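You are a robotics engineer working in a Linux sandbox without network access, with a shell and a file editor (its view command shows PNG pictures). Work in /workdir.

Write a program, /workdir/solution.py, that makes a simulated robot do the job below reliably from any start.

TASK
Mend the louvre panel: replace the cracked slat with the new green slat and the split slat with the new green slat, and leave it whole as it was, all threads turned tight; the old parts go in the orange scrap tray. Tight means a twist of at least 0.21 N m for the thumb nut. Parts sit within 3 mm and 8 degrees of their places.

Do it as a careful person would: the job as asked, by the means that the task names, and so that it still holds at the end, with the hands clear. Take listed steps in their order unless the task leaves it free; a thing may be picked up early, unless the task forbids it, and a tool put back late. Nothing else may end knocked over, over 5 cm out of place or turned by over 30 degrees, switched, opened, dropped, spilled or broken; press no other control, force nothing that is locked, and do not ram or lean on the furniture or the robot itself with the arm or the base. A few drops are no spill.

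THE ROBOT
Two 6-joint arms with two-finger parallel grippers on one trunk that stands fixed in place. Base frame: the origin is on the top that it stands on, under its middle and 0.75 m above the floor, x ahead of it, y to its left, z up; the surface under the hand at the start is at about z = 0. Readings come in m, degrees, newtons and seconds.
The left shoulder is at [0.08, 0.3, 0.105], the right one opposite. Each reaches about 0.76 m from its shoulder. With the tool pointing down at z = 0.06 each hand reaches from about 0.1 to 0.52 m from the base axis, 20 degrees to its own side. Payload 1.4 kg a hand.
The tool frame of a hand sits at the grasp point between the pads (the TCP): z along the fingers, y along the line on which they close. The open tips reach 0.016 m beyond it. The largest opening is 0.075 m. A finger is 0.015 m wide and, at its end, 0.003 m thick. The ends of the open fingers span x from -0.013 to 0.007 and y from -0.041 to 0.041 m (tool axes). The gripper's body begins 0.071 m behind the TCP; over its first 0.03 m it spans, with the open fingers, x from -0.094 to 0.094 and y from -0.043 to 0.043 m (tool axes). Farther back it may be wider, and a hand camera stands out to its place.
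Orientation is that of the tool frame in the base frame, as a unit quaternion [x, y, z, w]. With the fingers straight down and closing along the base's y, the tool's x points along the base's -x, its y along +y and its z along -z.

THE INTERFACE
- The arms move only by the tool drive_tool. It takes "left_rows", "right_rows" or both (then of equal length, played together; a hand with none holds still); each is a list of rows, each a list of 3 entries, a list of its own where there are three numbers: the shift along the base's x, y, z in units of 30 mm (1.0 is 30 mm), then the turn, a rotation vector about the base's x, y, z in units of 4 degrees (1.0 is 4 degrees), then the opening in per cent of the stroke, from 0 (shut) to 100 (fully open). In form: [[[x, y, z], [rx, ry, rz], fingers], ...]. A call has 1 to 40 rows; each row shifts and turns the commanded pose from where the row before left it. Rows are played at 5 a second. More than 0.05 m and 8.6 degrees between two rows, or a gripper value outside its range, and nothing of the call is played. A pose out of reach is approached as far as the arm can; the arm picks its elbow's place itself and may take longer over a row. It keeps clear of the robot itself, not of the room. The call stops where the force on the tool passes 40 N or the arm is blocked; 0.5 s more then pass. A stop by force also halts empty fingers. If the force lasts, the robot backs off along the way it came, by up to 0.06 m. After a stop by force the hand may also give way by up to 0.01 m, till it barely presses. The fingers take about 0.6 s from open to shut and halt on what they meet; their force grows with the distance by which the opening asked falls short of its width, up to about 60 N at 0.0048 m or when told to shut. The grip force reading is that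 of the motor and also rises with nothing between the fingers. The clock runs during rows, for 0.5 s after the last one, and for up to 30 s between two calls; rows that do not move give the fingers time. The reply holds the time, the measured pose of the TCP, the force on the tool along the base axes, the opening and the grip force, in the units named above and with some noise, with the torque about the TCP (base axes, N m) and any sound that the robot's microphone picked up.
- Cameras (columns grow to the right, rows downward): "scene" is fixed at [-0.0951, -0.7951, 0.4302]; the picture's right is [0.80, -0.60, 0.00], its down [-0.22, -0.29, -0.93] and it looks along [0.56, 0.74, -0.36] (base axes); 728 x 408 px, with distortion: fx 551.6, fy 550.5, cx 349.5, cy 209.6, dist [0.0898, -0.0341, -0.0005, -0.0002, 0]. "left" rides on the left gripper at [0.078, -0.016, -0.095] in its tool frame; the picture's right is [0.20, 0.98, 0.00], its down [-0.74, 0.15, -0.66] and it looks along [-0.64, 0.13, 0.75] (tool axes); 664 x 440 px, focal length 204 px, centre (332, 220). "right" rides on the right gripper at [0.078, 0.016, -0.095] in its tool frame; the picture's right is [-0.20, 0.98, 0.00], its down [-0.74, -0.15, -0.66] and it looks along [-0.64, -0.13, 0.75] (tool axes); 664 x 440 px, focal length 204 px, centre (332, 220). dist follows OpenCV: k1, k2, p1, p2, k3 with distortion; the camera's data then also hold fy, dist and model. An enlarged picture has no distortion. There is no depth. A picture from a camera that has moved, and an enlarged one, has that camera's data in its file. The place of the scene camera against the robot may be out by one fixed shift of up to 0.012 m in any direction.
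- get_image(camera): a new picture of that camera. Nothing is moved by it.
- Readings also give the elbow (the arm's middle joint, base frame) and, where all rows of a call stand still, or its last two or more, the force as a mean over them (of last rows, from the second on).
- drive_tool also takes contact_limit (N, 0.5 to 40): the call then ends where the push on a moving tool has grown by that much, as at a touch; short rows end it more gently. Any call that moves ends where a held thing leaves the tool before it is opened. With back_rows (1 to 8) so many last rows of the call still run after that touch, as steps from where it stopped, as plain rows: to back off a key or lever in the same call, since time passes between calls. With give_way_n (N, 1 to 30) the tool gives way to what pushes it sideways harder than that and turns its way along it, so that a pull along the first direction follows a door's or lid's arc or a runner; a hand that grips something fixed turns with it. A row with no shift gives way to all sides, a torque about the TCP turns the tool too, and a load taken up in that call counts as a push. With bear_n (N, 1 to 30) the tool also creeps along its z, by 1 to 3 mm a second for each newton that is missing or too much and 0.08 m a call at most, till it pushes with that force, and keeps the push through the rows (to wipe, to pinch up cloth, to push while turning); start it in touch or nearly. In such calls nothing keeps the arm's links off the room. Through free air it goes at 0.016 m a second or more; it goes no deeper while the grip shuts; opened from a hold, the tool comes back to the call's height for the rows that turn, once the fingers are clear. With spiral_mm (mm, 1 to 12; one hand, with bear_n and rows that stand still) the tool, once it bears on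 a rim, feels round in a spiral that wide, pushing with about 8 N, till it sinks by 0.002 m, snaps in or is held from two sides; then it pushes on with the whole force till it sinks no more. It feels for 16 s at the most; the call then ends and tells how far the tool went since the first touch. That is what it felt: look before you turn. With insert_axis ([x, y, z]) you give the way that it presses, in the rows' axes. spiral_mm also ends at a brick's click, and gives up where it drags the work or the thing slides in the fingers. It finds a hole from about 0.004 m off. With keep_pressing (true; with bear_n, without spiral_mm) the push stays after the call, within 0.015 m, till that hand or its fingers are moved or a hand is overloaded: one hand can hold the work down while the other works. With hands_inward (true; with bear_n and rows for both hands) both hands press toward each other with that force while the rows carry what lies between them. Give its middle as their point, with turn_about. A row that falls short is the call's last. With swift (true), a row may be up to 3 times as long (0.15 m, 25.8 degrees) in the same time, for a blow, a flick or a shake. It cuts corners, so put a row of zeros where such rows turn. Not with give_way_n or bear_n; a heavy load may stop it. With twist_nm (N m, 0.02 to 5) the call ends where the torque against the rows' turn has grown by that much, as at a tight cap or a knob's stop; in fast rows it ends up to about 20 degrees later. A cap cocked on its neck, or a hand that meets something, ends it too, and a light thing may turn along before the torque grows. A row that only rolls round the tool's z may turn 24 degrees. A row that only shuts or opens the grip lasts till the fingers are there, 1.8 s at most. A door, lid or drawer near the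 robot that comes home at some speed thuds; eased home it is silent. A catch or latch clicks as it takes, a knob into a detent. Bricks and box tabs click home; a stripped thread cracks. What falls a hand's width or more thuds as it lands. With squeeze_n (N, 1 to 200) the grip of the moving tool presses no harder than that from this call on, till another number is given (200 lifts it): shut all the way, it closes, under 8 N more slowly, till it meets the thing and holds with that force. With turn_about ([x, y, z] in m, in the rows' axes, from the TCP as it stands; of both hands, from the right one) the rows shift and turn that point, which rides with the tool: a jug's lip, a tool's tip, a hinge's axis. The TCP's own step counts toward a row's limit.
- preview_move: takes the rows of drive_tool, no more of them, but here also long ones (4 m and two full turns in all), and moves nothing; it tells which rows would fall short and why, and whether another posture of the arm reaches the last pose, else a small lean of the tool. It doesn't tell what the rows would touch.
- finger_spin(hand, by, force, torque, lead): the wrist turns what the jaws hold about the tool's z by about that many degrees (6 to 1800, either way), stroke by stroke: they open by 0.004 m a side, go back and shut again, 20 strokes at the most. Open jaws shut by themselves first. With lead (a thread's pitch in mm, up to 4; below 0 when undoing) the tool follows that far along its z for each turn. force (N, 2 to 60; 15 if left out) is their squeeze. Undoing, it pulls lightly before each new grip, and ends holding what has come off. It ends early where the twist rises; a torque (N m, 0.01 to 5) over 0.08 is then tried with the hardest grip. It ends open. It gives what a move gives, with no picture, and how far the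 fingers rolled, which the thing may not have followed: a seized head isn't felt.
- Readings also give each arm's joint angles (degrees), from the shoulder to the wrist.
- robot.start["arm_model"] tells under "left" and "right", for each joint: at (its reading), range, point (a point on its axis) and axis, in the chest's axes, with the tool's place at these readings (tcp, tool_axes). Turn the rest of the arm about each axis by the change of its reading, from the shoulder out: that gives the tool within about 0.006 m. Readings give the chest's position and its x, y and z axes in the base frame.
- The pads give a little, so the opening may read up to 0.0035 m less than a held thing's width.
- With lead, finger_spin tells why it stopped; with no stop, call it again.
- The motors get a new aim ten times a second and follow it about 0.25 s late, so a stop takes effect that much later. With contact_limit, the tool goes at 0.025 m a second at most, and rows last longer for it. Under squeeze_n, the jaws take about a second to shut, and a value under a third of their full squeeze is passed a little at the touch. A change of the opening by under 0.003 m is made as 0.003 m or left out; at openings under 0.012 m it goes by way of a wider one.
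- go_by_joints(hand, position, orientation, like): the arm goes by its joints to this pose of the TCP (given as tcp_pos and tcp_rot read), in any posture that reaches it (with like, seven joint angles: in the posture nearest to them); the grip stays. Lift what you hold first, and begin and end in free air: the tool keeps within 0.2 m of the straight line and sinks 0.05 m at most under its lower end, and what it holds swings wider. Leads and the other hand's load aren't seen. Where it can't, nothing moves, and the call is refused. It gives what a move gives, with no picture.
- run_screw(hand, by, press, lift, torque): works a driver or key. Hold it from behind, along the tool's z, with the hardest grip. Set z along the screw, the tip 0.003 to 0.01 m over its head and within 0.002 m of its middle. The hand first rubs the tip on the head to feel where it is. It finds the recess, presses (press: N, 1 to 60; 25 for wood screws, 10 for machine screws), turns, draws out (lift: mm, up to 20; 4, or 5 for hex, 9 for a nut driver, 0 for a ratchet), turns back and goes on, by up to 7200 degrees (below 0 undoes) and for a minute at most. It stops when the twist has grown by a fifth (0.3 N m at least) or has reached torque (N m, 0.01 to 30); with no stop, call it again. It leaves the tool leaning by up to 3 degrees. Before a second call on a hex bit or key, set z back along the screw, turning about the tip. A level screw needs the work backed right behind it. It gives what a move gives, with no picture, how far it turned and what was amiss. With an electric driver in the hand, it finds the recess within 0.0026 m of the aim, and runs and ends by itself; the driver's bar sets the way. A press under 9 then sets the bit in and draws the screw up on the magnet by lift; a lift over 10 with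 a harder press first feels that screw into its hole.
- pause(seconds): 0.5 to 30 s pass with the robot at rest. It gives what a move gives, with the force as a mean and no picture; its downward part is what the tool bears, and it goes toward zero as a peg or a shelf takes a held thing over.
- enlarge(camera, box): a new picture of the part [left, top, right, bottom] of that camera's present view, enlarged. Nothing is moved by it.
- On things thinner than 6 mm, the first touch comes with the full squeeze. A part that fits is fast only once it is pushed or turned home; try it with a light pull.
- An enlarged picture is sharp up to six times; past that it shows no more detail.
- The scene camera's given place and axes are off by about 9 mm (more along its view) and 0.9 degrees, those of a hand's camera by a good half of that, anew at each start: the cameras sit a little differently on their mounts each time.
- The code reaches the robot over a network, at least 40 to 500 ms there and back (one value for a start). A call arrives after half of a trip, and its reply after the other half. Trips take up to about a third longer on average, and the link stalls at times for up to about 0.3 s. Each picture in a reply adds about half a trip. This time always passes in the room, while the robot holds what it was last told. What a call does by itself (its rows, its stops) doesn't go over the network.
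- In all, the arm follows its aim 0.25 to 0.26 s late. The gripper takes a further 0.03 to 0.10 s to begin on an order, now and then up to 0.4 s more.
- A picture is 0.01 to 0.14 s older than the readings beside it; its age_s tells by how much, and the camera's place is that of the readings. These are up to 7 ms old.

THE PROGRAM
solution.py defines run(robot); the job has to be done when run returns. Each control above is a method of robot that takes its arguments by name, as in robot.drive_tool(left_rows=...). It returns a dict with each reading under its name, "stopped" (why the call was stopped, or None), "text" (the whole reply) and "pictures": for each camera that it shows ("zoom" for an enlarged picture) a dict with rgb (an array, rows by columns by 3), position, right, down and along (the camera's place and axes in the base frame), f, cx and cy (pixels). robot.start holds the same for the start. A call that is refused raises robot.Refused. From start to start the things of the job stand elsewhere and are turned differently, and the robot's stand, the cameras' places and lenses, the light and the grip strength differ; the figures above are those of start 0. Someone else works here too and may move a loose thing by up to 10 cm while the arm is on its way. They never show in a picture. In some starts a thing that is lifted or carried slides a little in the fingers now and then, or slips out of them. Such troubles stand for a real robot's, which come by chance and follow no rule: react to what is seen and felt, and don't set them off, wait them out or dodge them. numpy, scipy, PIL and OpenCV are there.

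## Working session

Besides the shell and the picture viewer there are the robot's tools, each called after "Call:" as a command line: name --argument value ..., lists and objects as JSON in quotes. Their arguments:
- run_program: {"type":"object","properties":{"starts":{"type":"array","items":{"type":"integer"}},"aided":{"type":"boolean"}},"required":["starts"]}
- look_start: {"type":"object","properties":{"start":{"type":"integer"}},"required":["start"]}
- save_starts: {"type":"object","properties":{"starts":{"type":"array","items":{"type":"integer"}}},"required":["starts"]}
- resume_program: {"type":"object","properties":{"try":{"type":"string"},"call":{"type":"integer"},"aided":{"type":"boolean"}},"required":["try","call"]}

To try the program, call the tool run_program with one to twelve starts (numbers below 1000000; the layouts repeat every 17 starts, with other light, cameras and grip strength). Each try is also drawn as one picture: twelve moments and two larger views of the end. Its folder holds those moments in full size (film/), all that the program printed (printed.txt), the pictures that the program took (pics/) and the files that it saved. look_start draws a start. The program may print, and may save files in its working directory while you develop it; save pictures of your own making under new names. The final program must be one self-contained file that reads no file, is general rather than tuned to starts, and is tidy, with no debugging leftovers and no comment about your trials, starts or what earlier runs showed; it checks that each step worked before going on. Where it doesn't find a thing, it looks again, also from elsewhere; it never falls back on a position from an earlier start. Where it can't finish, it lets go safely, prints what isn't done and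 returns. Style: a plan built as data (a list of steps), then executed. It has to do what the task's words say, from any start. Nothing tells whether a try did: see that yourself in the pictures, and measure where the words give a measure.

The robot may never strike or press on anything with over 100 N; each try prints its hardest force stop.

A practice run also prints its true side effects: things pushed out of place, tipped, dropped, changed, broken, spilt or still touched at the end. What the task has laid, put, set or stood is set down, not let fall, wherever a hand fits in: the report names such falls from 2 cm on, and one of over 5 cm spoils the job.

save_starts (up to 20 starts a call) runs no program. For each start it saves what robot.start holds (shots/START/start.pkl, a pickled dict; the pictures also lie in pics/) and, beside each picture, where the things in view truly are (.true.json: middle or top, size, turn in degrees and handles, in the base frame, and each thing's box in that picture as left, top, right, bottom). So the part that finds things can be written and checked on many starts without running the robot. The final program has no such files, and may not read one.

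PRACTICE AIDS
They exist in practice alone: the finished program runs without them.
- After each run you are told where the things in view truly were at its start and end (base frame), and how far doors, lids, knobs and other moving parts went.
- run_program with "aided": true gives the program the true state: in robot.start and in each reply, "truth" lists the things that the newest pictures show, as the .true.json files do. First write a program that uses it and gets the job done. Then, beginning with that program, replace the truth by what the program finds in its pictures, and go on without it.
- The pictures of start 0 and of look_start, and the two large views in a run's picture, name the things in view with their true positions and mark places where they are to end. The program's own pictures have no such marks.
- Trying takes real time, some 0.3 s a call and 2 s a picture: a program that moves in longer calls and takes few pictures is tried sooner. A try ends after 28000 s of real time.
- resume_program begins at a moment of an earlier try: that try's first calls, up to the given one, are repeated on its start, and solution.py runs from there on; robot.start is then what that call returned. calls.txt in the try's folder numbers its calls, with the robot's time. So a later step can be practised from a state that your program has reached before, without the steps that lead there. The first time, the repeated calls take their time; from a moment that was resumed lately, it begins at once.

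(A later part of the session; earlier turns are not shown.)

Call:
run_program --starts '[108,125,116,117,120,121,6,23,40,15,1,14]' --aided true

```text
start 108: the program ran to its end; ended at 886 s after 587 calls; force stops 0; side effects: none; picture: runs/030_start108/film.png
truly, at the start (base frame, m): green louvre frame middle [0.338, -0.181, 0.025], turned -96.0 degrees; green slat middle [0.343, -0.081, 0.021], turned -96.0 degrees; green slat middle [0.335, 0.213, 0.03], turned -80.0 degrees; green slat middle [0.335, -0.16, 0.021], turned -96.0 degrees; green slat middle [0.331, -0.2, 0.021], turned -96.0 degrees; green slat middle [0.346, 0.152, 0.03], turned -80.0 degrees; green slat middle [0.322, -0.28, 0.021], turned -96.0 degrees; cover strip middle [0.243, -0.171, 0.032], turned -96.0 degrees; cover strip middle [0.422, -0.189, 0.032], turned -96.0 degrees; thumb nut middle [0.243, -0.171, 0.044], turned -96.0 degrees; thumb nut middle [0.422, -0.189, 0.044], turned -96.0 degrees; cracked slat middle [0.339, -0.12, 0.021], turned -96.0 degrees; split slat middle [0.326, -0.24, 0.021], turned -96.0 degrees; orange scrap tray top [0.313, 0.358, 0.004], turned -91.0 degrees; orange scrap tray middle [0.313, 0.358, 0.015], turned -91.0 degrees; slat rest middle [0.34, 0.182, 0.012], turned -80.0 degrees
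truly, at the end (base frame, m): green louvre frame middle [0.332, -0.185, 0.025], turned -95.0 degrees; green slat middle [0.336, -0.085, 0.021], turned -95.0 degrees; green slat middle [0.322, -0.244, 0.021], turned -95.0 degrees; green slat middle [0.329, -0.164, 0.021], turned -95.0 degrees; green slat middle [0.325, -0.205, 0.021], turned -95.0 degrees; green slat middle [0.332, -0.126, 0.021], turned -95.0 degrees; green slat middle [0.319, -0.284, 0.021], turned -95.0 degrees; cover strip middle [0.274, -0.453, 0.005], turned -180.0 degrees; cover strip middle [0.277, -0.382, 0.005], turned -180.0 degrees; thumb nut middle [0.182, -0.126, 0.007], turned 77.0 degrees; thumb nut middle [0.461, -0.437, 0.007], turned 77.0 degrees; cracked slat middle [0.314, 0.395, 0.012], turned -91.0 degrees; split slat middle [0.312, 0.336, 0.012], turned -91.0 degrees; orange scrap tray top [0.313, 0.361, 0.004], turned -91.0 degrees; orange scrap tray middle [0.313, 0.361, 0.015], turned -91.0 degrees; louvre leaflet middle [0.62, -0.285, 0.133], turned -90.0 degrees
truly, parts that move: desk fan speed dial turns from 0 (shut) to 120 (open) degrees: 0 at the start, 0 to 0 on the way, 0 at the end; mosquito heater switch turns from -7 (shut) to 7 (open) degrees: -7 at the start, -7 to -7 on the way, -7 at the end

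start 125: the program ran to its end; ended at 787 s after 604 calls; force stops 0; side effects: none; picture: runs/030_start125/film.png
truly, at the start (base frame, m): green louvre frame middle [0.338, -0.181, 0.025], turned -96.0 degrees; green slat middle [0.343, -0.081, 0.021], turned -96.0 degrees; green slat middle [0.335, 0.213, 0.03], turned -80.0 degrees; green slat middle [0.335, -0.16, 0.021], turned -96.0 degrees; green slat middle [0.331, -0.2, 0.021], turned -96.0 degrees; green slat middle [0.346, 0.152, 0.03], turned -80.0 degrees; green slat middle [0.322, -0.28, 0.021], turned -96.0 degrees; cover strip middle [0.243, -0.171, 0.032], turned -96.0 degrees; cover strip middle [0.422, -0.189, 0.032], turned -96.0 degrees; thumb nut middle [0.243, -0.171, 0.044], turned -96.0 degrees; thumb nut middle [0.422, -0.189, 0.044], turned -96.0 degrees; cracked slat middle [0.339, -0.12, 0.021], turned -96.0 degrees; split slat middle [0.326, -0.24, 0.021], turned -96.0 degrees; orange scrap tray top [0.313, 0.358, 0.004], turned -91.0 degrees; orange scrap tray middle [0.313, 0.358, 0.015], turned -91.0 degrees; slat rest middle [0.34, 0.182, 0.012], turned -80.0 degrees
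truly, at the end (base frame, m): green louvre frame middle [0.335, -0.183, 0.025], turned -96.0 degrees; green slat middle [0.34, -0.083, 0.021], turned -96.0 degrees; green slat middle [0.324, -0.242, 0.021], turned -96.0 degrees; green slat middle [0.332, -0.163, 0.021], turned -96.0 degrees; green slat middle [0.328, -0.203, 0.021], turned -96.0 degrees; green slat middle [0.335, -0.123, 0.021], turned -96.0 degrees; green slat middle [0.32, -0.282, 0.021], turned -96.0 degrees; cover strip middle [0.273, -0.454, 0.005], turned -180.0 degrees; cover strip middle [0.273, -0.382, 0.005], turned 180.0 degrees; thumb nut middle [0.182, -0.123, 0.007], turned 75.0 degrees; thumb nut middle [0.462, -0.434, 0.007], turned 79.0 degrees; cracked slat middle [0.314, 0.394, 0.012], turned -91.0 degrees; split slat middle [0.312, 0.337, 0.012], turned -91.0 degrees; orange scrap tray top [0.314, 0.364, 0.004], turned -91.0 degrees; orange scrap tray middle [0.314, 0.364, 0.015], turned -91.0 degrees; louvre leaflet middle [0.62, -0.285, 0.133], turned -90.0 degrees
truly, parts that move: desk fan speed dial turns from 0 (shut) to 120 (open) degrees: 0 at the start, 0 to 0 on the way, 0 at the end; mosquito heater switch turns from -7 (shut) to 7 (open) degrees: -7 at the start, -7 to -7 on the way, -7 at the end

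start 116: the program ran to its end; ended at 915 s after 624 calls; force stops 0; side effects: none; picture: runs/030_start116/film.png
truly, at the start (base frame, m): green louvre frame middle [0.362, -0.183, 0.025], turned -84.0 degrees; green slat middle [0.346, -0.084, 0.021], turned -84.0 degrees; green slat middle [0.32, 0.211, 0.03], turned -78.0 degrees; green slat middle [0.354, -0.163, 0.021], turned -84.0 degrees; green slat middle [0.359, -0.203, 0.021], turned -84.0 degrees; green slat middle [0.333, 0.151, 0.03], turned -78.0 degrees; green slat middle [0.367, -0.283, 0.021], turned -84.0 degrees; cover strip middle [0.267, -0.193, 0.032], turned -84.0 degrees; cover strip middle [0.446, -0.174, 0.032], turned -84.0 degrees; thumb nut middle [0.267, -0.193, 0.044], turned -84.0 degrees; thumb nut middle [0.446, -0.174, 0.044], turned -84.0 degrees; cracked slat middle [0.35, -0.124, 0.021], turned -84.0 degrees; split slat middle [0.363, -0.243, 0.021], turned -84.0 degrees; orange scrap tray top [0.32, 0.37, 0.004], turned -90.0 degrees; orange scrap tray middle [0.32, 0.37, 0.015], turned -90.0 degrees; slat rest middle [0.327, 0.181, 0.012], turned -78.0 degrees
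truly, at the end (base frame, m): green louvre frame middle [0.361, -0.183, 0.025], turned -84.0 degrees; green slat middle [0.345, -0.084, 0.021], turned -84.0 degrees; green slat middle [0.362, -0.243, 0.021], turned -84.0 degrees; green slat middle [0.354, -0.163, 0.021], turned -84.0 degrees; green slat middle [0.358, -0.203, 0.021], turned -84.0 degrees; green slat middle [0.349, -0.124, 0.021], turned -84.0 degrees; green slat middle [0.367, -0.283, 0.021], turned -84.0 degrees; cover strip middle [0.275, -0.455, 0.005], turned -180.0 degrees; cover strip middle [0.274, -0.384, 0.005], turned -172.0 degrees; thumb nut middle [0.2, -0.158, 0.007], turned 91.0 degrees; thumb nut middle [0.461, -0.447, 0.007], turned 88.0 degrees; cracked slat middle [0.321, 0.404, 0.012], turned -91.0 degrees; split slat middle [0.32, 0.345, 0.012], turned -92.0 degrees; orange scrap tray top [0.32, 0.371, 0.004], turned -90.0 degrees; orange scrap tray middle [0.32, 0.371, 0.015], turned -90.0 degrees; louvre leaflet middle [0.62, -0.285, 0.133], turned -90.0 degrees
truly, parts that move: desk fan speed dial turns from 0 (shut) to 120 (open) degrees: 0 at the start, 0 to 0 on the way, 0 at the end; mosquito heater switch turns from -7 (shut) to 7 (open) degrees: -7 at the start, -7 to -7 on the way, -7 at the end

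start 117: the program ran to its end; ended at 920 s after 580 calls; force stops 0; side effects: none; picture: runs/030_start117/film.png
truly, at the start (base frame, m): green louvre frame middle [0.361, -0.185, 0.025], turned -96.0 degrees; green slat middle [0.366, -0.085, 0.021], turned -96.0 degrees; green slat middle [0.34, 0.222, 0.03], turned -85.0 degrees; green slat middle [0.358, -0.164, 0.021], turned -96.0 degrees; green slat middle [0.353, -0.204, 0.021], turned -96.0 degrees; green slat middle [0.346, 0.16, 0.03], turned -85.0 degrees; green slat middle [0.345, -0.284, 0.021], turned -96.0 degrees; cover strip middle [0.266, -0.175, 0.032], turned -96.0 degrees; cover strip middle [0.445, -0.194, 0.032], turned -96.0 degrees; thumb nut middle [0.266, -0.175, 0.044], turned -96.0 degrees; thumb nut middle [0.445, -0.194, 0.044], turned -96.0 degrees; cracked slat middle [0.362, -0.124, 0.021], turned -96.0 degrees; split slat middle [0.349, -0.244, 0.021], turned -96.0 degrees; orange scrap tray top [0.311, 0.365, 0.004], turned -93.0 degrees; orange scrap tray middle [0.311, 0.365, 0.015], turned -93.0 degrees; slat rest middle [0.343, 0.191, 0.012], turned -85.0 degrees
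truly, at the end (base frame, m): green louvre frame middle [0.36, -0.189, 0.025], turned -95.0 degrees; green slat middle [0.363, -0.088, 0.021], turned -95.0 degrees; green slat middle [0.349, -0.248, 0.021], turned -95.0 degrees; green slat middle [0.356, -0.168, 0.021], turned -95.0 degrees; green slat middle [0.352, -0.208, 0.021], turned -95.0 degrees; green slat middle [0.36, -0.128, 0.021], turned -96.0 degrees; green slat middle [0.345, -0.287, 0.021], turned -95.0 degrees; cover strip middle [0.272, -0.452, 0.005], turned 180.0 degrees; cover strip middle [0.272, -0.384, 0.005], turned 172.0 degrees; thumb nut middle [0.206, -0.128, 0.007], turned 78.0 degrees; thumb nut middle [0.46, -0.426, 0.007], turned 79.0 degrees; cracked slat middle [0.315, 0.399, 0.012], turned -92.0 degrees; split slat middle [0.308, 0.342, 0.012], turned -94.0 degrees; orange scrap tray top [0.312, 0.372, 0.004], turned -93.0 degrees; orange scrap tray middle [0.312, 0.372, 0.015], turned -93.0 degrees; louvre leaflet middle [0.62, -0.285, 0.133], turned -90.0 degrees
truly, parts that move: desk fan speed dial turns from 0 (shut) to 120 (open) degrees: 0 at the start, 0 to 0 on the way, 0 at the end; mosquito heater switch turns from -7 (shut) to 7 (open) degrees: -7 at the start, -7 to -7 on the way, -7 at the end

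start 120: the program ran to its end; ended at 884 s after 588 calls; force stops 0; side effects: none; picture: runs/030_start120/film.png
truly, at the start (base frame, m): green louvre frame middle [0.373, -0.184, 0.025], turned -91.0 degrees; green slat middle [0.368, -0.084, 0.021], turned -91.0 degrees; green slat middle [0.33, 0.204, 0.03], turned -77.0 degrees; green slat middle [0.367, -0.164, 0.021], turned -91.0 degrees; green slat middle [0.367, -0.204, 0.021], turned -91.0 degrees; green slat middle [0.344, 0.144, 0.03], turned -77.0 degrees; green slat middle [0.366, -0.284, 0.021], turned -91.0 degrees; cover strip middle [0.277, -0.183, 0.032], turned -91.0 degrees; cover strip middle [0.457, -0.185, 0.032], turned -91.0 degrees; thumb nut middle [0.277, -0.183, 0.044], turned -91.0 degrees; thumb nut middle [0.457, -0.185, 0.044], turned -91.0 degrees; cracked slat middle [0.368, -0.124, 0.021], turned -91.0 degrees; split slat middle [0.366, -0.244, 0.021], turned -91.0 degrees; orange scrap tray top [0.329, 0.368, 0.004], turned -88.0 degrees; orange scrap tray middle [0.329, 0.368, 0.015], turned -88.0 degrees; slat rest middle [0.337, 0.174, 0.012], turned -77.0 degrees
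truly, at the end (base frame, m): green louvre frame middle [0.37, -0.187, 0.025], turned -90.0 degrees; green slat middle [0.365, -0.087, 0.021], turned -91.0 degrees; green slat middle [0.365, -0.247, 0.021], turned -90.0 degrees; green slat middle [0.364, -0.166, 0.021], turned -90.0 degrees; green slat middle [0.364, -0.207, 0.021], turned -91.0 degrees; green slat middle [0.366, -0.127, 0.021], turned -90.0 degrees; green slat middle [0.363, -0.287, 0.021], turned -90.0 degrees; cover strip middle [0.273, -0.454, 0.005], turned 180.0 degrees; cover strip middle [0.27, -0.37, 0.005], turned 164.0 degrees; thumb nut middle [0.211, -0.145, 0.007], turned 85.0 degrees; thumb nut middle [0.461, -0.451, 0.007], turned 80.0 degrees; cracked slat middle [0.329, 0.401, 0.012], turned -88.0 degrees; split slat middle [0.333, 0.341, 0.012], turned -88.0 degrees; orange scrap tray top [0.329, 0.369, 0.004], turned -88.0 degrees; orange scrap tray middle [0.329, 0.369, 0.015], turned -88.0 degrees; louvre leaflet middle [0.62, -0.285, 0.133], turned -90.0 degrees
truly, parts that move: desk fan speed dial turns from 0 (shut) to 120 (open) degrees: 0 at the start, 0 to 0 on the way, 0 at the end; mosquito heater switch turns from -7 (shut) to 7 (open) degrees: -7 at the start, -7 to -7 on the way, -7 at the end

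start 121: the program ran to its end; ended at 824 s after 575 calls; force stops 0; side effects: none; picture: runs/030_start121/film.png
truly, at the start (base frame, m): green louvre frame middle [0.352, -0.173, 0.025], turned -88.0 degrees; green slat middle [0.342, -0.073, 0.021], turned -88.0 degrees; green slat middle [0.319, 0.219, 0.03], turned -80.0 degrees; green slat middle [0.345, -0.153, 0.021], turned -88.0 degrees; green slat middle [0.347, -0.193, 0.021], turned -88.0 degrees; green slat middle [0.33, 0.158, 0.03], turned -80.0 degrees; green slat middle [0.35, -0.273, 0.021], turned -88.0 degrees; cover strip middle [0.256, -0.176, 0.032], turned -88.0 degrees; cover strip middle [0.436, -0.169, 0.032], turned -88.0 degrees; thumb nut middle [0.256, -0.176, 0.044], turned -88.0 degrees; thumb nut middle [0.436, -0.169, 0.044], turned -88.0 degrees; cracked slat middle [0.344, -0.113, 0.021], turned -88.0 degrees; split slat middle [0.348, -0.233, 0.021], turned -88.0 degrees; orange scrap tray top [0.334, 0.365, 0.004], turned -90.0 degrees; orange scrap tray middle [0.334, 0.365, 0.015], turned -90.0 degrees; slat rest middle [0.325, 0.188, 0.012], turned -80.0 degrees
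truly, at the end (base frame, m): green louvre frame middle [0.35, -0.174, 0.025], turned -88.0 degrees; green slat middle [0.341, -0.074, 0.021], turned -88.0 degrees; green slat middle [0.347, -0.234, 0.021], turned -88.0 degrees; green slat middle [0.344, -0.154, 0.021], turned -88.0 degrees; green slat middle [0.346, -0.194, 0.021], turned -88.0 degrees; green slat middle [0.343, -0.114, 0.021], turned -88.0 degrees; green slat middle [0.349, -0.274, 0.021], turned -88.0 degrees; cover strip middle [0.274, -0.454, 0.005], turned -180.0 degrees; cover strip middle [0.274, -0.386, 0.005], turned 172.0 degrees; thumb nut middle [0.192, -0.139, 0.007], turned 86.0 degrees; thumb nut middle [0.461, -0.422, 0.007], turned 86.0 degrees; cracked slat middle [0.335, 0.401, 0.012], turned -91.0 degrees; split slat middle [0.333, 0.339, 0.012], turned -92.0 degrees; orange scrap tray top [0.334, 0.368, 0.004], turned -90.0 degrees; orange scrap tray middle [0.334, 0.368, 0.015], turned -90.0 degrees; louvre leaflet middle [0.62, -0.285, 0.133], turned -90.0 degrees
truly, parts that move: desk fan speed dial turns from 0 (shut) to 120 (open) degrees: 0 at the start, 0 to 0 on the way, 0 at the end; mosquito heater switch turns from -7 (shut) to 7 (open) degrees: -7 at the start, -7 to -7 on the way, -7 at the end

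start 6: the program ran to its end; ended at 830 s after 584 calls; force stops 0; side effects: none; picture: runs/030_start6/film.png
truly, at the start (base frame, m): green louvre frame middle [0.338, -0.181, 0.025], turned -96.0 degrees; green slat middle [0.343, -0.081, 0.021], turned -96.0 degrees; green slat middle [0.335, 0.213, 0.03], turned -80.0 degrees; green slat middle [0.335, -0.16, 0.021], turned -96.0 degrees; green slat middle [0.331, -0.2, 0.021], turned -96.0 degrees; green slat middle [0.346, 0.152, 0.03], turned -80.0 degrees; green slat middle [0.322, -0.28, 0.021], turned -96.0 degrees; cover strip middle [0.243, -0.171, 0.032], turned -96.0 degrees; cover strip middle [0.422, -0.189, 0.032], turned -96.0 degrees; thumb nut middle [0.243, -0.171, 0.044], turned -96.0 degrees; thumb nut middle [0.422, -0.189, 0.044], turned -96.0 degrees; cracked slat middle [0.339, -0.12, 0.021], turned -96.0 degrees; split slat middle [0.326, -0.24, 0.021], turned -96.0 degrees; orange scrap tray top [0.313, 0.358, 0.004], turned -91.0 degrees; orange scrap tray middle [0.313, 0.358, 0.015], turned -91.0 degrees; slat rest middle [0.34, 0.182, 0.012], turned -80.0 degrees
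truly, at the end (base frame, m): green louvre frame middle [0.336, -0.182, 0.025], turned -96.0 degrees; green slat middle [0.341, -0.082, 0.021], turned -96.0 degrees; green slat middle [0.325, -0.242, 0.021], turned -96.0 degrees; green slat middle [0.333, -0.162, 0.021], turned -96.0 degrees; green slat middle [0.329, -0.202, 0.021], turned -96.0 degrees; green slat middle [0.335, -0.122, 0.021], turned -96.0 degrees; green slat middle [0.321, -0.281, 0.021], turned -96.0 degrees; cover strip middle [0.272, -0.453, 0.005], turned 180.0 degrees; cover strip middle [0.274, -0.407, 0.005], turned -180.0 degrees; thumb nut middle [0.182, -0.125, 0.007], turned 75.0 degrees; thumb nut middle [0.461, -0.433, 0.007], turned 78.0 degrees; cracked slat middle [0.315, 0.396, 0.012], turned -92.0 degrees; split slat middle [0.313, 0.338, 0.012], turned -92.0 degrees; orange scrap tray top [0.313, 0.363, 0.004], turned -91.0 degrees; orange scrap tray middle [0.313, 0.363, 0.015], turned -91.0 degrees; louvre leaflet middle [0.62, -0.285, 0.133], turned -90.0 degrees
truly, parts that move: desk fan speed dial turns from 0 (shut) to 120 (open) degrees: 0 at the start, 0 to 0 on the way, 0 at the end; mosquito heater switch turns from -7 (shut) to 7 (open) degrees: -7 at the start, -7 to -7 on the way, -7 at the end

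start 23: the program ran to its end; ended at 877 s after 629 calls; force stops 0; side effects: none; picture: runs/030_start23/film.png
truly, at the start (base frame, m): green louvre frame middle [0.338, -0.181, 0.025], turned -96.0 degrees; green slat middle [0.343, -0.081, 0.021], turned -96.0 degrees; green slat middle [0.335, 0.213, 0.03], turned -80.0 degrees; green slat middle [0.335, -0.16, 0.021], turned -96.0 degrees; green slat middle [0.331, -0.2, 0.021], turned -96.0 degrees; green slat middle [0.346, 0.152, 0.03], turned -80.0 degrees; green slat middle [0.322, -0.28, 0.021], turned -96.0 degrees; cover strip middle [0.243, -0.171, 0.032], turned -96.0 degrees; cover strip middle [0.422, -0.189, 0.032], turned -96.0 degrees; thumb nut middle [0.243, -0.171, 0.044], turned -96.0 degrees; thumb nut middle [0.422, -0.189, 0.044], turned -96.0 degrees; cracked slat middle [0.339, -0.12, 0.021], turned -96.0 degrees; split slat middle [0.326, -0.24, 0.021], turned -96.0 degrees; orange scrap tray top [0.313, 0.358, 0.004], turned -91.0 degrees; orange scrap tray middle [0.313, 0.358, 0.015], turned -91.0 degrees; slat rest middle [0.34, 0.182, 0.012], turned -80.0 degrees
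truly, at the end (base frame, m): green louvre frame middle [0.338, -0.182, 0.025], turned -95.0 degrees; green slat middle [0.341, -0.081, 0.021], turned -95.0 degrees; green slat middle [0.327, -0.241, 0.021], turned -95.0 degrees; green slat middle [0.334, -0.161, 0.021], turned -95.0 degrees; green slat middle [0.33, -0.201, 0.021], turned -95.0 degrees; green slat middle [0.337, -0.122, 0.021], turned -95.0 degrees; green slat middle [0.323, -0.281, 0.021], turned -95.0 degrees; cover strip middle [0.272, -0.454, 0.005], turned 180.0 degrees; cover strip middle [0.276, -0.382, 0.005], turned 180.0 degrees; thumb nut middle [0.181, -0.127, 0.007], turned 77.0 degrees; thumb nut middle [0.46, -0.45, 0.007], turned 80.0 degrees; cracked slat middle [0.316, 0.393, 0.012], turned -92.0 degrees; split slat middle [0.313, 0.337, 0.012], turned -92.0 degrees; orange scrap tray top [0.313, 0.363, 0.004], turned -91.0 degrees; orange scrap tray middle [0.313, 0.363, 0.015], turned -91.0 degrees; louvre leaflet middle [0.62, -0.285, 0.133], turned -90.0 degrees
truly, parts that move: desk fan speed dial turns from 0 (shut) to 120 (open) degrees: 0 at the start, 0 to 0 on the way, 0 at the end; mosquito heater switch turns from -7 (shut) to 7 (open) degrees: -7 at the start, -7 to -7 on the way, -7 at the end

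start 40: the program ran to its end; ended at 813 s after 590 calls; force stops 0; side effects: none; picture: runs/030_start40/film.png
truly, at the start (base frame, m): green louvre frame middle [0.338, -0.181, 0.025], turned -96.0 degrees; green slat middle [0.343, -0.081, 0.021], turned -96.0 degrees; green slat middle [0.335, 0.213, 0.03], turned -80.0 degrees; green slat middle [0.335, -0.16, 0.021], turned -96.0 degrees; green slat middle [0.331, -0.2, 0.021], turned -96.0 degrees; green slat middle [0.346, 0.152, 0.03], turned -80.0 degrees; green slat middle [0.322, -0.28, 0.021], turned -96.0 degrees; cover strip middle [0.243, -0.171, 0.032], turned -96.0 degrees; cover strip middle [0.422, -0.189, 0.032], turned -96.0 degrees; thumb nut middle [0.243, -0.171, 0.044], turned -96.0 degrees; thumb nut middle [0.422, -0.189, 0.044], turned -96.0 degrees; cracked slat middle [0.339, -0.12, 0.021], turned -96.0 degrees; split slat middle [0.326, -0.24, 0.021], turned -96.0 degrees; orange scrap tray top [0.313, 0.358, 0.004], turned -91.0 degrees; orange scrap tray middle [0.313, 0.358, 0.015], turned -91.0 degrees; slat rest middle [0.34, 0.182, 0.012], turned -80.0 degrees
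truly, at the end (base frame, m): green louvre frame middle [0.335, -0.183, 0.025], turned -96.0 degrees; green slat middle [0.341, -0.082, 0.021], turned -96.0 degrees; green slat middle [0.324, -0.242, 0.021], turned -97.0 degrees; green slat middle [0.332, -0.162, 0.021], turned -96.0 degrees; green slat middle [0.328, -0.202, 0.021], turned -96.0 degrees; green slat middle [0.336, -0.122, 0.021], turned -97.0 degrees; green slat middle [0.32, -0.281, 0.021], turned -96.0 degrees; cover strip middle [0.274, -0.454, 0.005], turned -180.0 degrees; cover strip middle [0.269, -0.371, 0.005], turned 164.0 degrees; thumb nut middle [0.18, -0.125, 0.007], turned 77.0 degrees; thumb nut middle [0.461, -0.434, 0.007], turned 80.0 degrees; cracked slat middle [0.315, 0.393, 0.012], turned -92.0 degrees; split slat middle [0.313, 0.33, 0.012], turned -92.0 degrees; orange scrap tray top [0.313, 0.363, 0.004], turned -91.0 degrees; orange scrap tray middle [0.313, 0.363, 0.015], turned -91.0 degrees; louvre leaflet middle [0.62, -0.285, 0.133], turned -90.0 degrees
truly, parts that move: desk fan speed dial turns from 0 (shut) to 120 (open) degrees: 0 at the start, 0 to 0 on the way, 0 at the end; mosquito heater switch turns from -7 (shut) to 7 (open) degrees: -7 at the start, -7 to -7 on the way, -7 at the end

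start 15: the program ran to its end; ended at 876 s after 627 calls; force stops 0; side effects: none; picture: runs/030_start15/film.png
truly, at the start (base frame, m): green louvre frame middle [0.361, -0.185, 0.025], turned -96.0 degrees; green slat middle [0.366, -0.085, 0.021], turned -96.0 degrees; green slat middle [0.34, 0.222, 0.03], turned -85.0 degrees; green slat middle [0.358, -0.164, 0.021], turned -96.0 degrees; green slat middle [0.353, -0.204, 0.021], turned -96.0 degrees; green slat middle [0.346, 0.16, 0.03], turned -85.0 degrees; green slat middle [0.345, -0.284, 0.021], turned -96.0 degrees; cover strip middle [0.266, -0.175, 0.032], turned -96.0 degrees; cover strip middle [0.445, -0.194, 0.032], turned -96.0 degrees; thumb nut middle [0.266, -0.175, 0.044], turned -96.0 degrees; thumb nut middle [0.445, -0.194, 0.044], turned -96.0 degrees; cracked slat middle [0.362, -0.124, 0.021], turned -96.0 degrees; split slat middle [0.349, -0.244, 0.021], turned -96.0 degrees; orange scrap tray top [0.311, 0.365, 0.004], turned -93.0 degrees; orange scrap tray middle [0.311, 0.365, 0.015], turned -93.0 degrees; slat rest middle [0.343, 0.191, 0.012], turned -85.0 degrees
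truly, at the end (base frame, m): green louvre frame middle [0.359, -0.187, 0.025], turned -96.0 degrees; green slat middle [0.363, -0.087, 0.021], turned -96.0 degrees; green slat middle [0.348, -0.246, 0.021], turned -96.0 degrees; green slat middle [0.355, -0.166, 0.021], turned -96.0 degrees; green slat middle [0.351, -0.206, 0.021], turned -96.0 degrees; green slat middle [0.36, -0.127, 0.021], turned -96.0 degrees; green slat middle [0.343, -0.286, 0.021], turned -96.0 degrees; cover strip middle [0.273, -0.452, 0.005], turned 180.0 degrees; cover strip middle [0.273, -0.384, 0.005], turned 180.0 degrees; thumb nut middle [0.464, -0.414, 0.007], turned 76.0 degrees; cracked slat middle [0.312, 0.401, 0.012], turned -93.0 degrees; split slat middle [0.309, 0.343, 0.012], turned -94.0 degrees; orange scrap tray top [0.311, 0.372, 0.004], turned -93.0 degrees; orange scrap tray middle [0.311, 0.372, 0.015], turned -93.0 degrees; louvre leaflet middle [0.62, -0.285, 0.133], turned -90.0 degrees; mosquito heater switch middle [0.56, -0.01, 0.025], turned to -7.0 degrees (shut -7.0, open 7.0)
truly, parts that move: desk fan speed dial turns from 0 (shut) to 120 (open) degrees: 0 at the start, 0 to 0 on the way, 0 at the end; mosquito heater switch turns from -7 (shut) to 7 (open) degrees: -7 at the start, -7 to -7 on the way, -7 at the end

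start 1: the program ran to its end; ended at 1032 s after 637 calls; force stops 0; side effects: none; picture: runs/030_start1/film.png
truly, at the start (base frame, m): green louvre frame middle [0.373, -0.184, 0.025], turned -91.0 degrees; green slat middle [0.368, -0.084, 0.021], turned -91.0 degrees; green slat middle [0.33, 0.204, 0.03], turned -77.0 degrees; green slat middle [0.367, -0.164, 0.021], turned -91.0 degrees; green slat middle [0.367, -0.204, 0.021], turned -91.0 degrees; green slat middle [0.344, 0.144, 0.03], turned -77.0 degrees; green slat middle [0.366, -0.284, 0.021], turned -91.0 degrees; cover strip middle [0.277, -0.183, 0.032], turned -91.0 degrees; cover strip middle [0.457, -0.185, 0.032], turned -91.0 degrees; thumb nut middle [0.277, -0.183, 0.044], turned -91.0 degrees; thumb nut middle [0.457, -0.185, 0.044], turned -91.0 degrees; cracked slat middle [0.368, -0.124, 0.021], turned -91.0 degrees; split slat middle [0.366, -0.244, 0.021], turned -91.0 degrees; orange scrap tray top [0.329, 0.368, 0.004], turned -88.0 degrees; orange scrap tray middle [0.329, 0.368, 0.015], turned -88.0 degrees; slat rest middle [0.337, 0.174, 0.012], turned -77.0 degrees
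truly, at the end (base frame, m): green louvre frame middle [0.367, -0.186, 0.025], turned -91.0 degrees; green slat middle [0.363, -0.086, 0.021], turned -91.0 degrees; green slat middle [0.362, -0.246, 0.021], turned -90.0 degrees; green slat middle [0.362, -0.166, 0.021], turned -91.0 degrees; green slat middle [0.361, -0.206, 0.021], turned -91.0 degrees; green slat middle [0.362, -0.126, 0.021], turned -91.0 degrees; green slat middle [0.361, -0.286, 0.021], turned -91.0 degrees; cover strip middle [0.273, -0.454, 0.005], turned 180.0 degrees; cover strip middle [0.273, -0.385, 0.005], turned 172.0 degrees; thumb nut middle [0.461, -0.437, 0.007], turned 80.0 degrees; cracked slat middle [0.327, 0.402, 0.012], turned -88.0 degrees; split slat middle [0.328, 0.338, 0.012], turned -88.0 degrees; orange scrap tray top [0.329, 0.369, 0.004], turned -88.0 degrees; orange scrap tray middle [0.329, 0.369, 0.015], turned -88.0 degrees; louvre leaflet middle [0.62, -0.285, 0.133], turned -90.0 degrees; mosquito heater switch middle [0.56, -0.01, 0.025], turned to -7.0 degrees (shut -7.0, open 7.0)
truly, parts that move: desk fan speed dial turns from 0 (shut) to 120 (open) degrees: 0 at the start, 0 to 0 on the way, 0 at the end; mosquito heater switch turns from -7 (shut) to 7 (open) degrees: -7 at the start, -7 to -7 on the way, -7 at the end

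start 14: the program ran to its end; ended at 882 s after 595 calls; force stops 0; side effects: none; picture: runs/030_start14/film.png
truly, at the start (base frame, m): green louvre frame middle [0.362, -0.183, 0.025], turned -84.0 degrees; green slat middle [0.346, -0.084, 0.021], turned -84.0 degrees; green slat middle [0.32, 0.211, 0.03], turned -78.0 degrees; green slat middle [0.354, -0.163, 0.021], turned -84.0 degrees; green slat middle [0.359, -0.203, 0.021], turned -84.0 degrees; green slat middle [0.333, 0.151, 0.03], turned -78.0 degrees; green slat middle [0.367, -0.283, 0.021], turned -84.0 degrees; cover strip middle [0.267, -0.193, 0.032], turned -84.0 degrees; cover strip middle [0.446, -0.174, 0.032], turned -84.0 degrees; thumb nut middle [0.267, -0.193, 0.044], turned -84.0 degrees; thumb nut middle [0.446, -0.174, 0.044], turned -84.0 degrees; cracked slat middle [0.35, -0.124, 0.021], turned -84.0 degrees; split slat middle [0.363, -0.243, 0.021], turned -84.0 degrees; orange scrap tray top [0.32, 0.37, 0.004], turned -90.0 degrees; orange scrap tray middle [0.32, 0.37, 0.015], turned -90.0 degrees; slat rest middle [0.327, 0.181, 0.012], turned -78.0 degrees
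truly, at the end (base frame, m): green louvre frame middle [0.361, -0.186, 0.025], turned -84.0 degrees; green slat middle [0.345, -0.087, 0.021], turned -84.0 degrees; green slat middle [0.361, -0.246, 0.021], turned -84.0 degrees; green slat middle [0.353, -0.166, 0.021], turned -84.0 degrees; green slat middle [0.357, -0.206, 0.021], turned -84.0 degrees; green slat middle [0.348, -0.127, 0.021], turned -84.0 degrees; green slat middle [0.366, -0.285, 0.021], turned -84.0 degrees; cover strip middle [0.274, -0.455, 0.005], turned 180.0 degrees; cover strip middle [0.273, -0.384, 0.005], turned 172.0 degrees; thumb nut middle [0.197, -0.162, 0.007], turned 91.0 degrees; thumb nut middle [0.461, -0.427, 0.007], turned 85.0 degrees; cracked slat middle [0.323, 0.411, 0.012], turned -91.0 degrees; split slat middle [0.319, 0.351, 0.012], turned -92.0 degrees; orange scrap tray top [0.32, 0.378, 0.004], turned -90.0 degrees; orange scrap tray middle [0.32, 0.378, 0.015], turned -90.0 degrees; louvre leaflet middle [0.62, -0.285, 0.133], turned -90.0 degrees
truly, parts that move: desk fan speed dial turns from 0 (shut) to 120 (open) degrees: 0 at the start, 0 to 0 on the way, 0 at the end; mosquito heater switch turns from -7 (shut) to 7 (open) degrees: -7 at the start, -7 to -7 on the way, -7 at the end
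```

```bash
cd /workdir; sed -i "s/029_/030_/" tmp/bes.py && python3 tmp/bes.py | grep " r " | cut -c1-40; for d in runs/030_*; do echo $d pickups_new=$(grep -c "> pick_up right ('slat', 'new" $d/out.txt) look_for=$(grep -c "> look_for" $d/out.txt) $(grep TROUBLE $d/out.txt | cut -c1-70 | tr '\n' ';'); done
```

```text
1 r 'new 0' elb 57 69 0.81 ['z0.066 el77
1 r 'new 1' elb 66 55 0.39 ['z0.064 el68
108 r 'new 0' elb 53 66 0.48 ['z0.065 el
108 r 'new 1' elb 64 51 0.20 ['z0.065 el
116 r 'new 0' elb 65 75 0.49 ['z0.069 el
116 r 'new 1' elb 46 62 0.19 ['z0.063 el
117 r 'new 0' elb 63 78 0.81 ['z0.065 el
117 r 'new 1' elb 72 59 0.27 ['z0.066 el
120 r 'new 0' elb 55 67 0.44 ['z0.066 el
120 r 'new 1' elb 68 58 0.92 ['z0.066 el
121 r 'new 0' elb 65 76 0.79 ['z0.067 el
121 r 'new 1' elb 49 63 0.58 ['z0.067 el
125 r 'new 0' elb 47 65 0.43 ['z0.066 el
125 r 'new 1' elb 63 49 0.09 ['z0.065 el
14 r 'new 0' elb 61 73 0.47 ['z0.069 el8
14 r 'new 1' elb 48 63 0.65 ['z0.066 el7
15 r 'new 0' elb 66 77 0.54 ['z0.069 el8
15 r 'new 1' elb 74 60 0.50 ['z0.066 el7
23 r 'new 0' elb 50 66 0.30 ['z0.066 el7
23 r 'new 1' elb 64 48 0.04 ['z0.065 el6
40 r 'new 0' elb 54 66 0.48 ['z0.066 el7
40 r 'new 1' elb 65 53 0.82 ['z0.065 el6
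6 r 'new 0' elb 50 66 0.49 ['z0.066 el75
6 r 'new 1' elb 62 49 0.10 ['z0.064 el63
runs/030_start1 pickups_new=5 look_for=4
runs/030_start108 pickups_new=3 look_for=1
runs/030_start116 pickups_new=3 look_for=3
runs/030_start117 pickups_new=2 look_for=0
runs/030_start120 pickups_new=2 look_for=0
runs/030_start121 pickups_new=2 look_for=0
runs/030_start125 pickups_new=2 look_for=0
runs/030_start14 pickups_new=2 look_for=1
runs/030_start15 pickups_new=4 look_for=3
runs/030_start23 pickups_new=3 look_for=2
runs/030_start40 pickups_new=3 look_for=1
runs/030_start6 pickups_new=2 look_for=1
```

```bash
cd /workdir && for d in runs/030_*; do echo $d; awk '/=== step 11/{p=1} p' $d/out.txt | grep -E "DEV gripped|DEV in hand" | cut -c1-150 | head -2; done
```

```text
runs/030_start1
DEV gripped [-1.7 2.9 -1.4 | -0.09 -0.46 -0.06] 0.0051
DEV in hand [-1.7 0.0 -1.4 | 0.00 -0.46 0.00] -> [-1.2 -0.2 -5.4 | -0.01 -0.07 -0.30] 1.00
runs/030_start108
DEV gripped [0.3 0.9 -0.2 | 0.17 -0.10 0.01] 0.0051
DEV in hand [0.3 0.0 -0.2 | -0.00 -0.10 0.00] -> [1.2 -0.2 -6.9 | 0.01 2.15 -0.25] 1.00
runs/030_start116
DEV gripped [0.5 0.6 -1.1 | -0.33 -0.05 -0.08] 0.005
DEV in hand [0.5 0.0 -1.1 | -0.00 -0.05 -0.00] -> [1.4 -0.2 -2.3 | 0.04 -0.25 -0.05] 1.00
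runs/030_start117
DEV gripped [0.1 -0.6 0.2 | 0.07 0.05 0.27] 0.0053
DEV in hand [0.1 0.0 0.2 | -0.00 0.05 0.00] -> [0.3 -0.2 -1.2 | 0.05 0.81 -0.07] 1.00
runs/030_start120
DEV gripped [0.8 -1.4 -0.8 | -0.10 -0.01 0.05] 0.005
DEV in hand [0.8 0.0 -0.8 | -0.00 -0.01 0.00] -> [1.7 -0.3 -3.2 | 0.10 0.09 0.04] 1.00
runs/030_start121
DEV gripped [0.8 0.7 0.3 | -0.18 0.06 -0.34] 0.0051
DEV in hand [0.8 0.0 0.3 | -0.00 0.06 -0.00] -> [1.4 -0.2 -2.2 | 0.00 0.08 -0.19] 1.00
runs/030_start125
DEV gripped [-1.6 1.1 0.4 | -0.03 -0.25 0.02] 0.0052
DEV in hand [-1.6 0.0 0.4 | -0.00 -0.25 -0.00] -> [-0.8 -0.2 -5.4 | -0.03 1.88 -0.23] 1.00
runs/030_start14
DEV gripped [0.3 2.6 -2.8 | -0.26 -0.25 -0.05] 0.0051
DEV in hand [0.3 0.0 -2.8 | -0.00 -0.25 -0.00] -> [-0.7 -0.1 -4.6 | 0.08 0.44 0.06] 1.00
runs/030_start15
DEV gripped [-0.1 -0.9 -0.2 | 0.14 0.04 0.05] 0.005
DEV in hand [-0.1 0.0 -0.2 | -0.00 0.04 0.00] -> [0.8 -0.1 -3.0 | 0.04 1.31 -0.17] 1.00
runs/030_start23
DEV gripped [1.5 -0.4 0.1 | 0.13 0.04 0.10] 0.005
DEV in hand [1.5 0.0 0.1 | 0.00 0.04 -0.00] -> [2.3 -0.2 -3.6 | 0.13 1.67 0.23] 1.00
runs/030_start40
DEV gripped [-0.0 -0.1 0.2 | 0.11 -0.01 -0.35] 0.0051
DEV in hand [-0.0 0.0 0.2 | -0.00 -0.01 -0.00] -> [1.8 -0.1 -1.9 | 0.07 0.51 0.20] 1.00
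runs/030_start6
DEV gripped [0.9 -1.5 0.1 | 0.18 0.03 0.23] 0.0051
DEV in hand [0.9 0.0 0.1 | -0.00 0.03 -0.00] -> [0.3 -0.1 -0.9 | 0.06 1.17 -0.11] 1.00
```

```bash
cd /workdir && for s in 1 125 108 15; do echo == $s; awk '/=== step (9|11) /{p=1} /DEV gripped/{if(p)print; p=0} p' runs/030_start$s/out.txt | grep -v -E "choose_grip|^  grip" | cut -c1-150; done
```

```text
== 1
=== step 9 put in the first new slat: call 385, clock 640, real 824
> pick_up right ('slat', 'new 0') #385
   fit [390, 393] 3 [343.4 148.9 30.5 | 0.66 0.54 12.99] moved [0.2 4.8 1.8 | 1.39 -0.02 0.20] 0.81
   fit [390, 397] 3 [342.2 147.6 33.2 | -0.10 0.41 13.08] moved [-1.5 -0.9 2.7 | -0.77 -0.04 0.09] 0.84
DEV gripped [1.2 -0.3 -0.7 | 0.12 0.22 -0.11] 0.0051
=== step 11 put in the second new slat: call 523, clock 841, real 1011
> pick_up right ('slat', 'new 1') #523
   fit [528, 531] 3 [328.6 210.3 32.2 | -0.41 -0.94 12.24] moved [-3.5 6.1 3.8 | -0.38 -1.89 -0.45] 0.39
DEV seek [528, 531] [('0.023 0.17', '[327.7 211.2 33.5 | 4.90 -1.41 11.24]'), ('0.017 0.05', '[326.0 224.0 25.2 | 9.78 -4.62 7.77]'), ('0.004 0.42', '
> look_for ('slat', 'new 1') #531
   fit [535] 3 [337.3 174.6 0.1 | 0.02 -0.02 12.77] moved [-0.4 0.5 0.1 | 0.02 -0.03 0.04] 0.88
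> locate ('slat', 'new 1') #535
   fit [537, 540, 543] 3 [336.5 176.1 -1.4 | -0.07 0.05 12.81] moved [-0.5 1.6 -1.4 | -0.07 0.06 0.04] 0.89
   fit [537, 540, 543] 5 [327.7 372.2 -0.7 | -0.87 -0.14 1.76] moved [0.6 0.6 -0.7 | -0.88 -0.12 -0.16] 0.75
DEV seek [538, 541, 544] [('0.105 0.50', '[330.0 206.2 28.1 | 129.61 14.52 7.04]'), ('0.104 0.83', '[329.1 206.0 28.3 | -49.45 -6.11 11.86]'), ('0.102
  located ('slat', 'new 1') [330.0 206.2 28.1 | 0.27 -0.19 12.89] in frame [-29.8 391.5 32.6 | 0.67 -0.98 13.10] []
> pick_up right ('slat', 'new 1') #544
   fit [549, 551] 3 [328.4 211.2 31.5 | 0.28 -0.47 12.54] moved [-0.4 5.3 3.3 | -0.02 -0.27 -0.35] 0.15
DEV seek [549, 551] [('0.023 0.22', '[328.7 210.3 32.1 | -0.05 -1.35 11.55]'), ('0.018 0.26', '[328.8 208.7 33.6 | -1.25 0.13 12.35]'), ('0.010 0.09',
> look_for ('slat', 'new 1') #551
   fit [555] 3 [337.1 174.5 0.2 | -0.02 -0.00 12.76] moved [0.3 -1.7 0.2 | -0.02 0.00 -0.05] 0.91
> locate ('slat', 'new 1') #555
   fit [557, 560, 563] 3 [336.4 176.0 -1.4 | -0.03 0.05 12.86] moved [-0.4 1.7 -1.4 | -0.02 0.05 0.10] 0.87
   fit [557, 560, 563] 5 [327.5 371.9 0.3 | -0.54 0.24 2.13] moved [-0.3 -0.4 0.3 | -0.53 0.25 0.37] 0.72
DEV seek [558, 561, 564] [('0.091 0.56', '[328.7 206.0 28.3 | -49.59 -6.01 11.96]'), ('0.090 0.34', '[330.1 206.1 27.3 | -49.36 -5.04 12.23]'), ('0.09
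  located ('slat', 'new 1') [328.7 206.0 28.3 | 0.19 -0.38 12.97] in frame [-31.1 391.3 32.7 | 0.60 -1.16 13.17] []
> pick_up right ('slat', 'new 1') #564
   fit [569, 571] 3 [328.8 212.6 29.6 | 0.53 -0.70 12.14] moved [1.6 6.5 1.3 | 0.29 -0.36 -0.83] 0.41
DEV seek [569, 571] [('0.024 0.36', '[329.4 210.8 30.9 | 0.02 -2.41 10.11]'), ('0.020 0.26', '[329.2 211.1 30.3 | -0.57 -3.74 8.88]'), ('0.000 0.00', 
> look_for ('slat', 'new 1') #571
   fit [575] 3 [337.4 174.9 0.3 | -0.01 0.00 12.81] moved [0.7 -1.3 0.3 | -0.01 0.00 -0.04] 0.76
> locate ('slat', 'new 1') #575
   fit [577, 580, 583] 3 [336.3 175.7 -1.6 | -0.23 0.28 12.77] moved [-0.8 1.1 -1.6 | -0.19 0.30 -0.05] 0.87
   fit [577, 580, 583] 5 [327.3 371.9 0.2 | -0.20 0.36 2.16] moved [-0.2 0.0 0.2 | -0.19 0.37 0.04] 0.59
DEV seek [578, 581, 584] [('0.087 0.54', '[328.2 205.8 28.3 | -49.27 -7.22 11.55]'), ('0.087 0.22', '[330.9 206.4 27.4 | -49.08 -6.26 11.85]'), ('0.08
  located ('slat', 'new 1') [328.2 205.8 28.3 | 0.50 -1.61 13.11] in frame [-31.7 391.1 32.6 | 0.90 -2.40 13.31] []
> pick_up right ('slat', 'new 1') #584
   fit [588, 591] 3 [328.0 211.0 30.5 | 1.88 -0.92 12.14] moved [1.1 5.1 2.2 | 1.44 0.52 -0.99] 0.75
   fit [588, 595] 3 [328.1 209.6 34.3 | 0.48 -0.01 12.87] moved [-0.1 -1.3 3.9 | -1.28 1.06 0.73] 0.86
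DEV gripped [-1.7 2.9 -1.4 | -0.09 -0.46 -0.06] 0.0051
== 125
=== step 9 put in the first new slat: call 386, clock 537, real 731
> pick_up right ('slat', 'new 0') #386
   fit [391, 394] 3 [348.7 157.0 25.3 | 1.47 -0.13 9.11] moved [-1.2 5.4 -3.0 | 3.00 -0.54 -0.30] 0.43
DEV seek [391, 394] [('0.042 0.56', '[348.7 158.5 22.0 | 1.59 1.55 9.92]'), ('0.041 0.50', '[343.1 157.0 23.2 | 1.83 -1.01 8.78]'), ('0.028 0.14', '[3
   fit [391, 398] 3 [346.5 156.3 27.5 | -0.06 1.53 10.23] moved [-2.8 -1.6 5.4 | -1.64 0.13 0.29] 0.68
DEV gripped [0.8 0.1 0.3 | -0.33 0.22 -0.43] 0.0052
=== step 11 put in the second new slat: call 547, clock 723, real 908
> pick_up right ('slat', 'new 1') #547
   fit [553, 555] 3 [339.3 218.5 28.4 | 1.31 -0.35 8.86] moved [-2.2 4.7 -0.2 | 1.46 -0.83 -0.63] 0.09
DEV seek [553, 555] [('0.022 0.80', '[334.8 217.1 28.6 | 0.43 -2.56 6.79]'), ('0.020 0.35', '[334.5 217.8 28.3 | 1.26 -0.17 9.09]'), ('0.000 0.00', '[
   fit [553, 558] 3 [337.1 217.2 28.9 | 0.59 -1.26 8.20] moved [2.4 -0.2 0.2 | 0.27 1.29 1.41] 0.80
DEV gripped [-1.6 1.1 0.4 | -0.03 -0.25 0.02] 0.0052
== 108
=== step 9 put in the first new slat: call 379, clock 600, real 779
> pick_up right ('slat', 'new 0') #379
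   fit [384, 387] 3 [348.7 157.7 28.2 | 0.91 -0.17 9.48] moved [-0.6 4.4 -0.8 | 1.22 -0.22 0.03] 0.48
DEV seek [384, 387] [('0.038 0.69', '[346.0 157.8 27.2 | 0.83 0.97 10.04]'), ('0.036 0.52', '[348.8 157.6 28.5 | 1.19 -1.84 8.66]'), ('0.033 0.54', '[
   fit [384, 390] 3 [346.6 156.8 30.3 | -0.06 0.68 10.15] moved [0.4 -1.1 3.1 | -0.91 -0.22 0.10] 0.78
DEV gripped [1.2 0.1 -0.2 | -0.08 0.05 -0.03] 0.0051
=== step 11 put in the second new slat: call 512, clock 779, real 940
> pick_up right ('slat', 'new 1') #512
   fit [518, 520] 3 [340.3 221.1 29.0 | 0.79 -0.06 9.63] moved [-0.2 5.5 0.3 | 0.27 -0.46 0.35] 0.20
DEV seek [518, 520] [('0.025 0.19', '[336.0 220.4 29.1 | 0.75 -0.43 9.44]'), ('0.024 0.46', '[336.3 220.0 29.4 | 0.81 -1.16 8.70]'), ('0.000 0.00', '[
> look_for ('slat', 'new 1') #520
   fit [524] 3 [344.6 185.5 0.9 | 0.03 -0.32 9.48] moved [-1.6 0.4 0.9 | 0.01 -0.32 0.20] 0.84
> locate ('slat', 'new 1') #524
   fit [526, 529, 532] 3 [342.1 186.2 -1.4 | -0.14 0.32 9.18] moved [-2.3 1.1 -1.4 | -0.12 0.33 -0.30] 0.88
   fit [526, 529, 532] 5 [315.9 368.7 -1.0 | 0.19 0.11 -1.17] moved [0.9 -0.2 -1.0 | 0.18 0.11 0.83] 0.63
DEV seek [527, 530, 533] [('0.094 0.25', '[338.6 216.7 28.0 | -49.06 -4.61 8.52]'), ('0.089 0.60', '[337.0 216.5 28.7 | -49.54 -4.87 8.43]'), ('0.088 
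  located ('slat', 'new 1') [338.6 216.7 28.0 | 0.82 -0.56 9.38] in frame [-21.5 401.1 32.5 | 1.28 -1.16 14.34] []
> pick_up right ('slat', 'new 1') #533
   fit [538, 540] 3 [336.5 219.2 29.9 | 0.78 -0.85 8.86] moved [-1.6 2.8 1.9 | -0.07 -0.29 -0.51] 0.68
   fit [538, 542] 3 [337.0 220.2 29.3 | 0.88 -0.76 9.05] moved [0.6 0.9 -0.6 | 0.11 0.08 0.19] 0.63
DEV gripped [0.3 0.9 -0.2 | 0.17 -0.10 0.01] 0.0051
== 15
=== step 9 put in the first new slat: call 391, clock 564, real 764
> pick_up right ('slat', 'new 0') #391
   fit [395, 398] 3 [344.9 165.9 29.9 | 1.09 0.68 5.67] moved [-1.5 5.6 1.1 | 1.24 0.60 -0.24] 0.54
DEV seek [395, 398] [('0.041 0.52', '[344.8 166.1 29.7 | 1.13 1.04 5.92]'), ('0.041 0.59', '[345.7 164.8 32.1 | 1.55 -2.82 3.58]'), ('0.038 0.74', '[3
> look_for ('slat', 'new 0') #398
   fit [401] 3 [342.9 192.6 1.5 | 0.02 -0.07 5.85] moved [0.4 1.5 1.5 | 0.01 -0.07 -0.21] 0.91
> locate ('slat', 'new 0') #401
   fit [403, 406, 409] 3 [340.7 192.6 -1.0 | 0.68 0.54 5.96] moved [-2.3 0.3 -1.0 | 0.71 0.50 0.11] 0.77
   fit [403, 406, 409] 5 [307.2 373.0 -0.4 | -0.36 0.13 -2.45] moved [1.6 1.2 -0.4 | -0.36 0.13 -0.07] 0.69
DEV seek [404, 407, 410] [('0.090 0.28', '[345.2 161.4 26.8 | -49.44 -2.10 5.75]'), ('0.090 0.31', '[345.2 161.4 26.8 | 130.39 6.99 2.56]'), ('0.090 0
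  located ('slat', 'new 0') [345.2 161.4 26.8 | 0.51 0.51 5.91] in frame [-38.7 345.2 28.3 | 0.65 0.61 11.19] []
> pick_up right ('slat', 'new 0') #410
   fit [414, 417] 3 [344.5 165.3 30.7 | 0.78 0.96 5.94] moved [-0.3 4.0 3.9 | 0.29 0.43 0.03] 0.50
DEV seek [414, 417] [('0.048 0.54', '[345.1 164.4 32.4 | 1.07 -2.39 3.90]'), ('0.045 0.56', '[344.8 164.0 33.1 | 0.99 -1.48 4.44]'), ('0.041 0.52', '[
> look_for ('slat', 'new 0') #417
   fit [421] 3 [342.8 192.6 1.7 | 0.02 0.01 5.92] moved [2.1 -0.2 1.7 | 0.02 0.01 -0.04] 0.84
> locate ('slat', 'new 0') #421
   fit [423, 426, 429] 3 [340.8 192.5 -0.7 | 0.67 0.32 5.89] moved [-2.0 0.0 -0.7 | 0.69 0.29 -0.03] 0.78
   fit [423, 426, 429] 5 [307.3 372.8 -0.5 | -0.57 0.07 -2.52] moved [0.1 -0.2 -0.5 | -0.57 0.06 -0.07] 0.70
DEV seek [424, 427, 430] [('0.097 0.29', '[345.0 161.3 27.2 | -49.58 -2.18 5.74]'), ('0.093 0.53', '[342.7 161.1 27.5 | -49.62 -2.73 5.51]'), ('0.093 
  located ('slat', 'new 0') [345.0 161.3 27.2 | 0.37 0.44 5.93] in frame [-38.9 345.1 28.7 | 0.51 0.52 11.21] []
> pick_up right ('slat', 'new 0') #430
   fit [434, 437] 3 [344.2 165.9 30.6 | 0.87 1.03 6.06] moved [-0.4 4.7 3.3 | 0.53 0.56 0.13] 0.56
   fit [434, 440] 3 [342.1 163.8 34.6 | 0.26 0.09 5.75] moved [-2.4 -1.8 4.0 | -0.65 -0.90 -0.31] 0.88
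DEV gripped [2.4 -0.3 0.1 | 0.15 0.32 0.37] 0.0051
=== step 11 put in the second new slat: call 567, clock 806, real 991
> pick_up right ('slat', 'new 1') #567
   fit [573, 576] 3 [337.5 225.7 34.9 | 0.02 0.31 5.96] moved [-3.7 2.9 6.1 | 0.10 0.37 0.17] 0.50
DEV seek [573, 576] [('0.027 0.61', '[337.4 225.3 35.4 | 0.48 0.48 6.06]'), ('0.023 0.38', '[338.0 224.6 35.8 | 0.04 -1.05 4.53]'), ('0.017 0.20', '[3
   fit [573, 579] 3 [336.4 226.9 34.5 | 0.75 -0.84 4.64] moved [-0.9 1.7 -1.0 | 0.21 -1.34 -1.42] 0.57
DEV gripped [-0.1 -0.9 -0.2 | 0.14 0.04 0.05] 0.005
```

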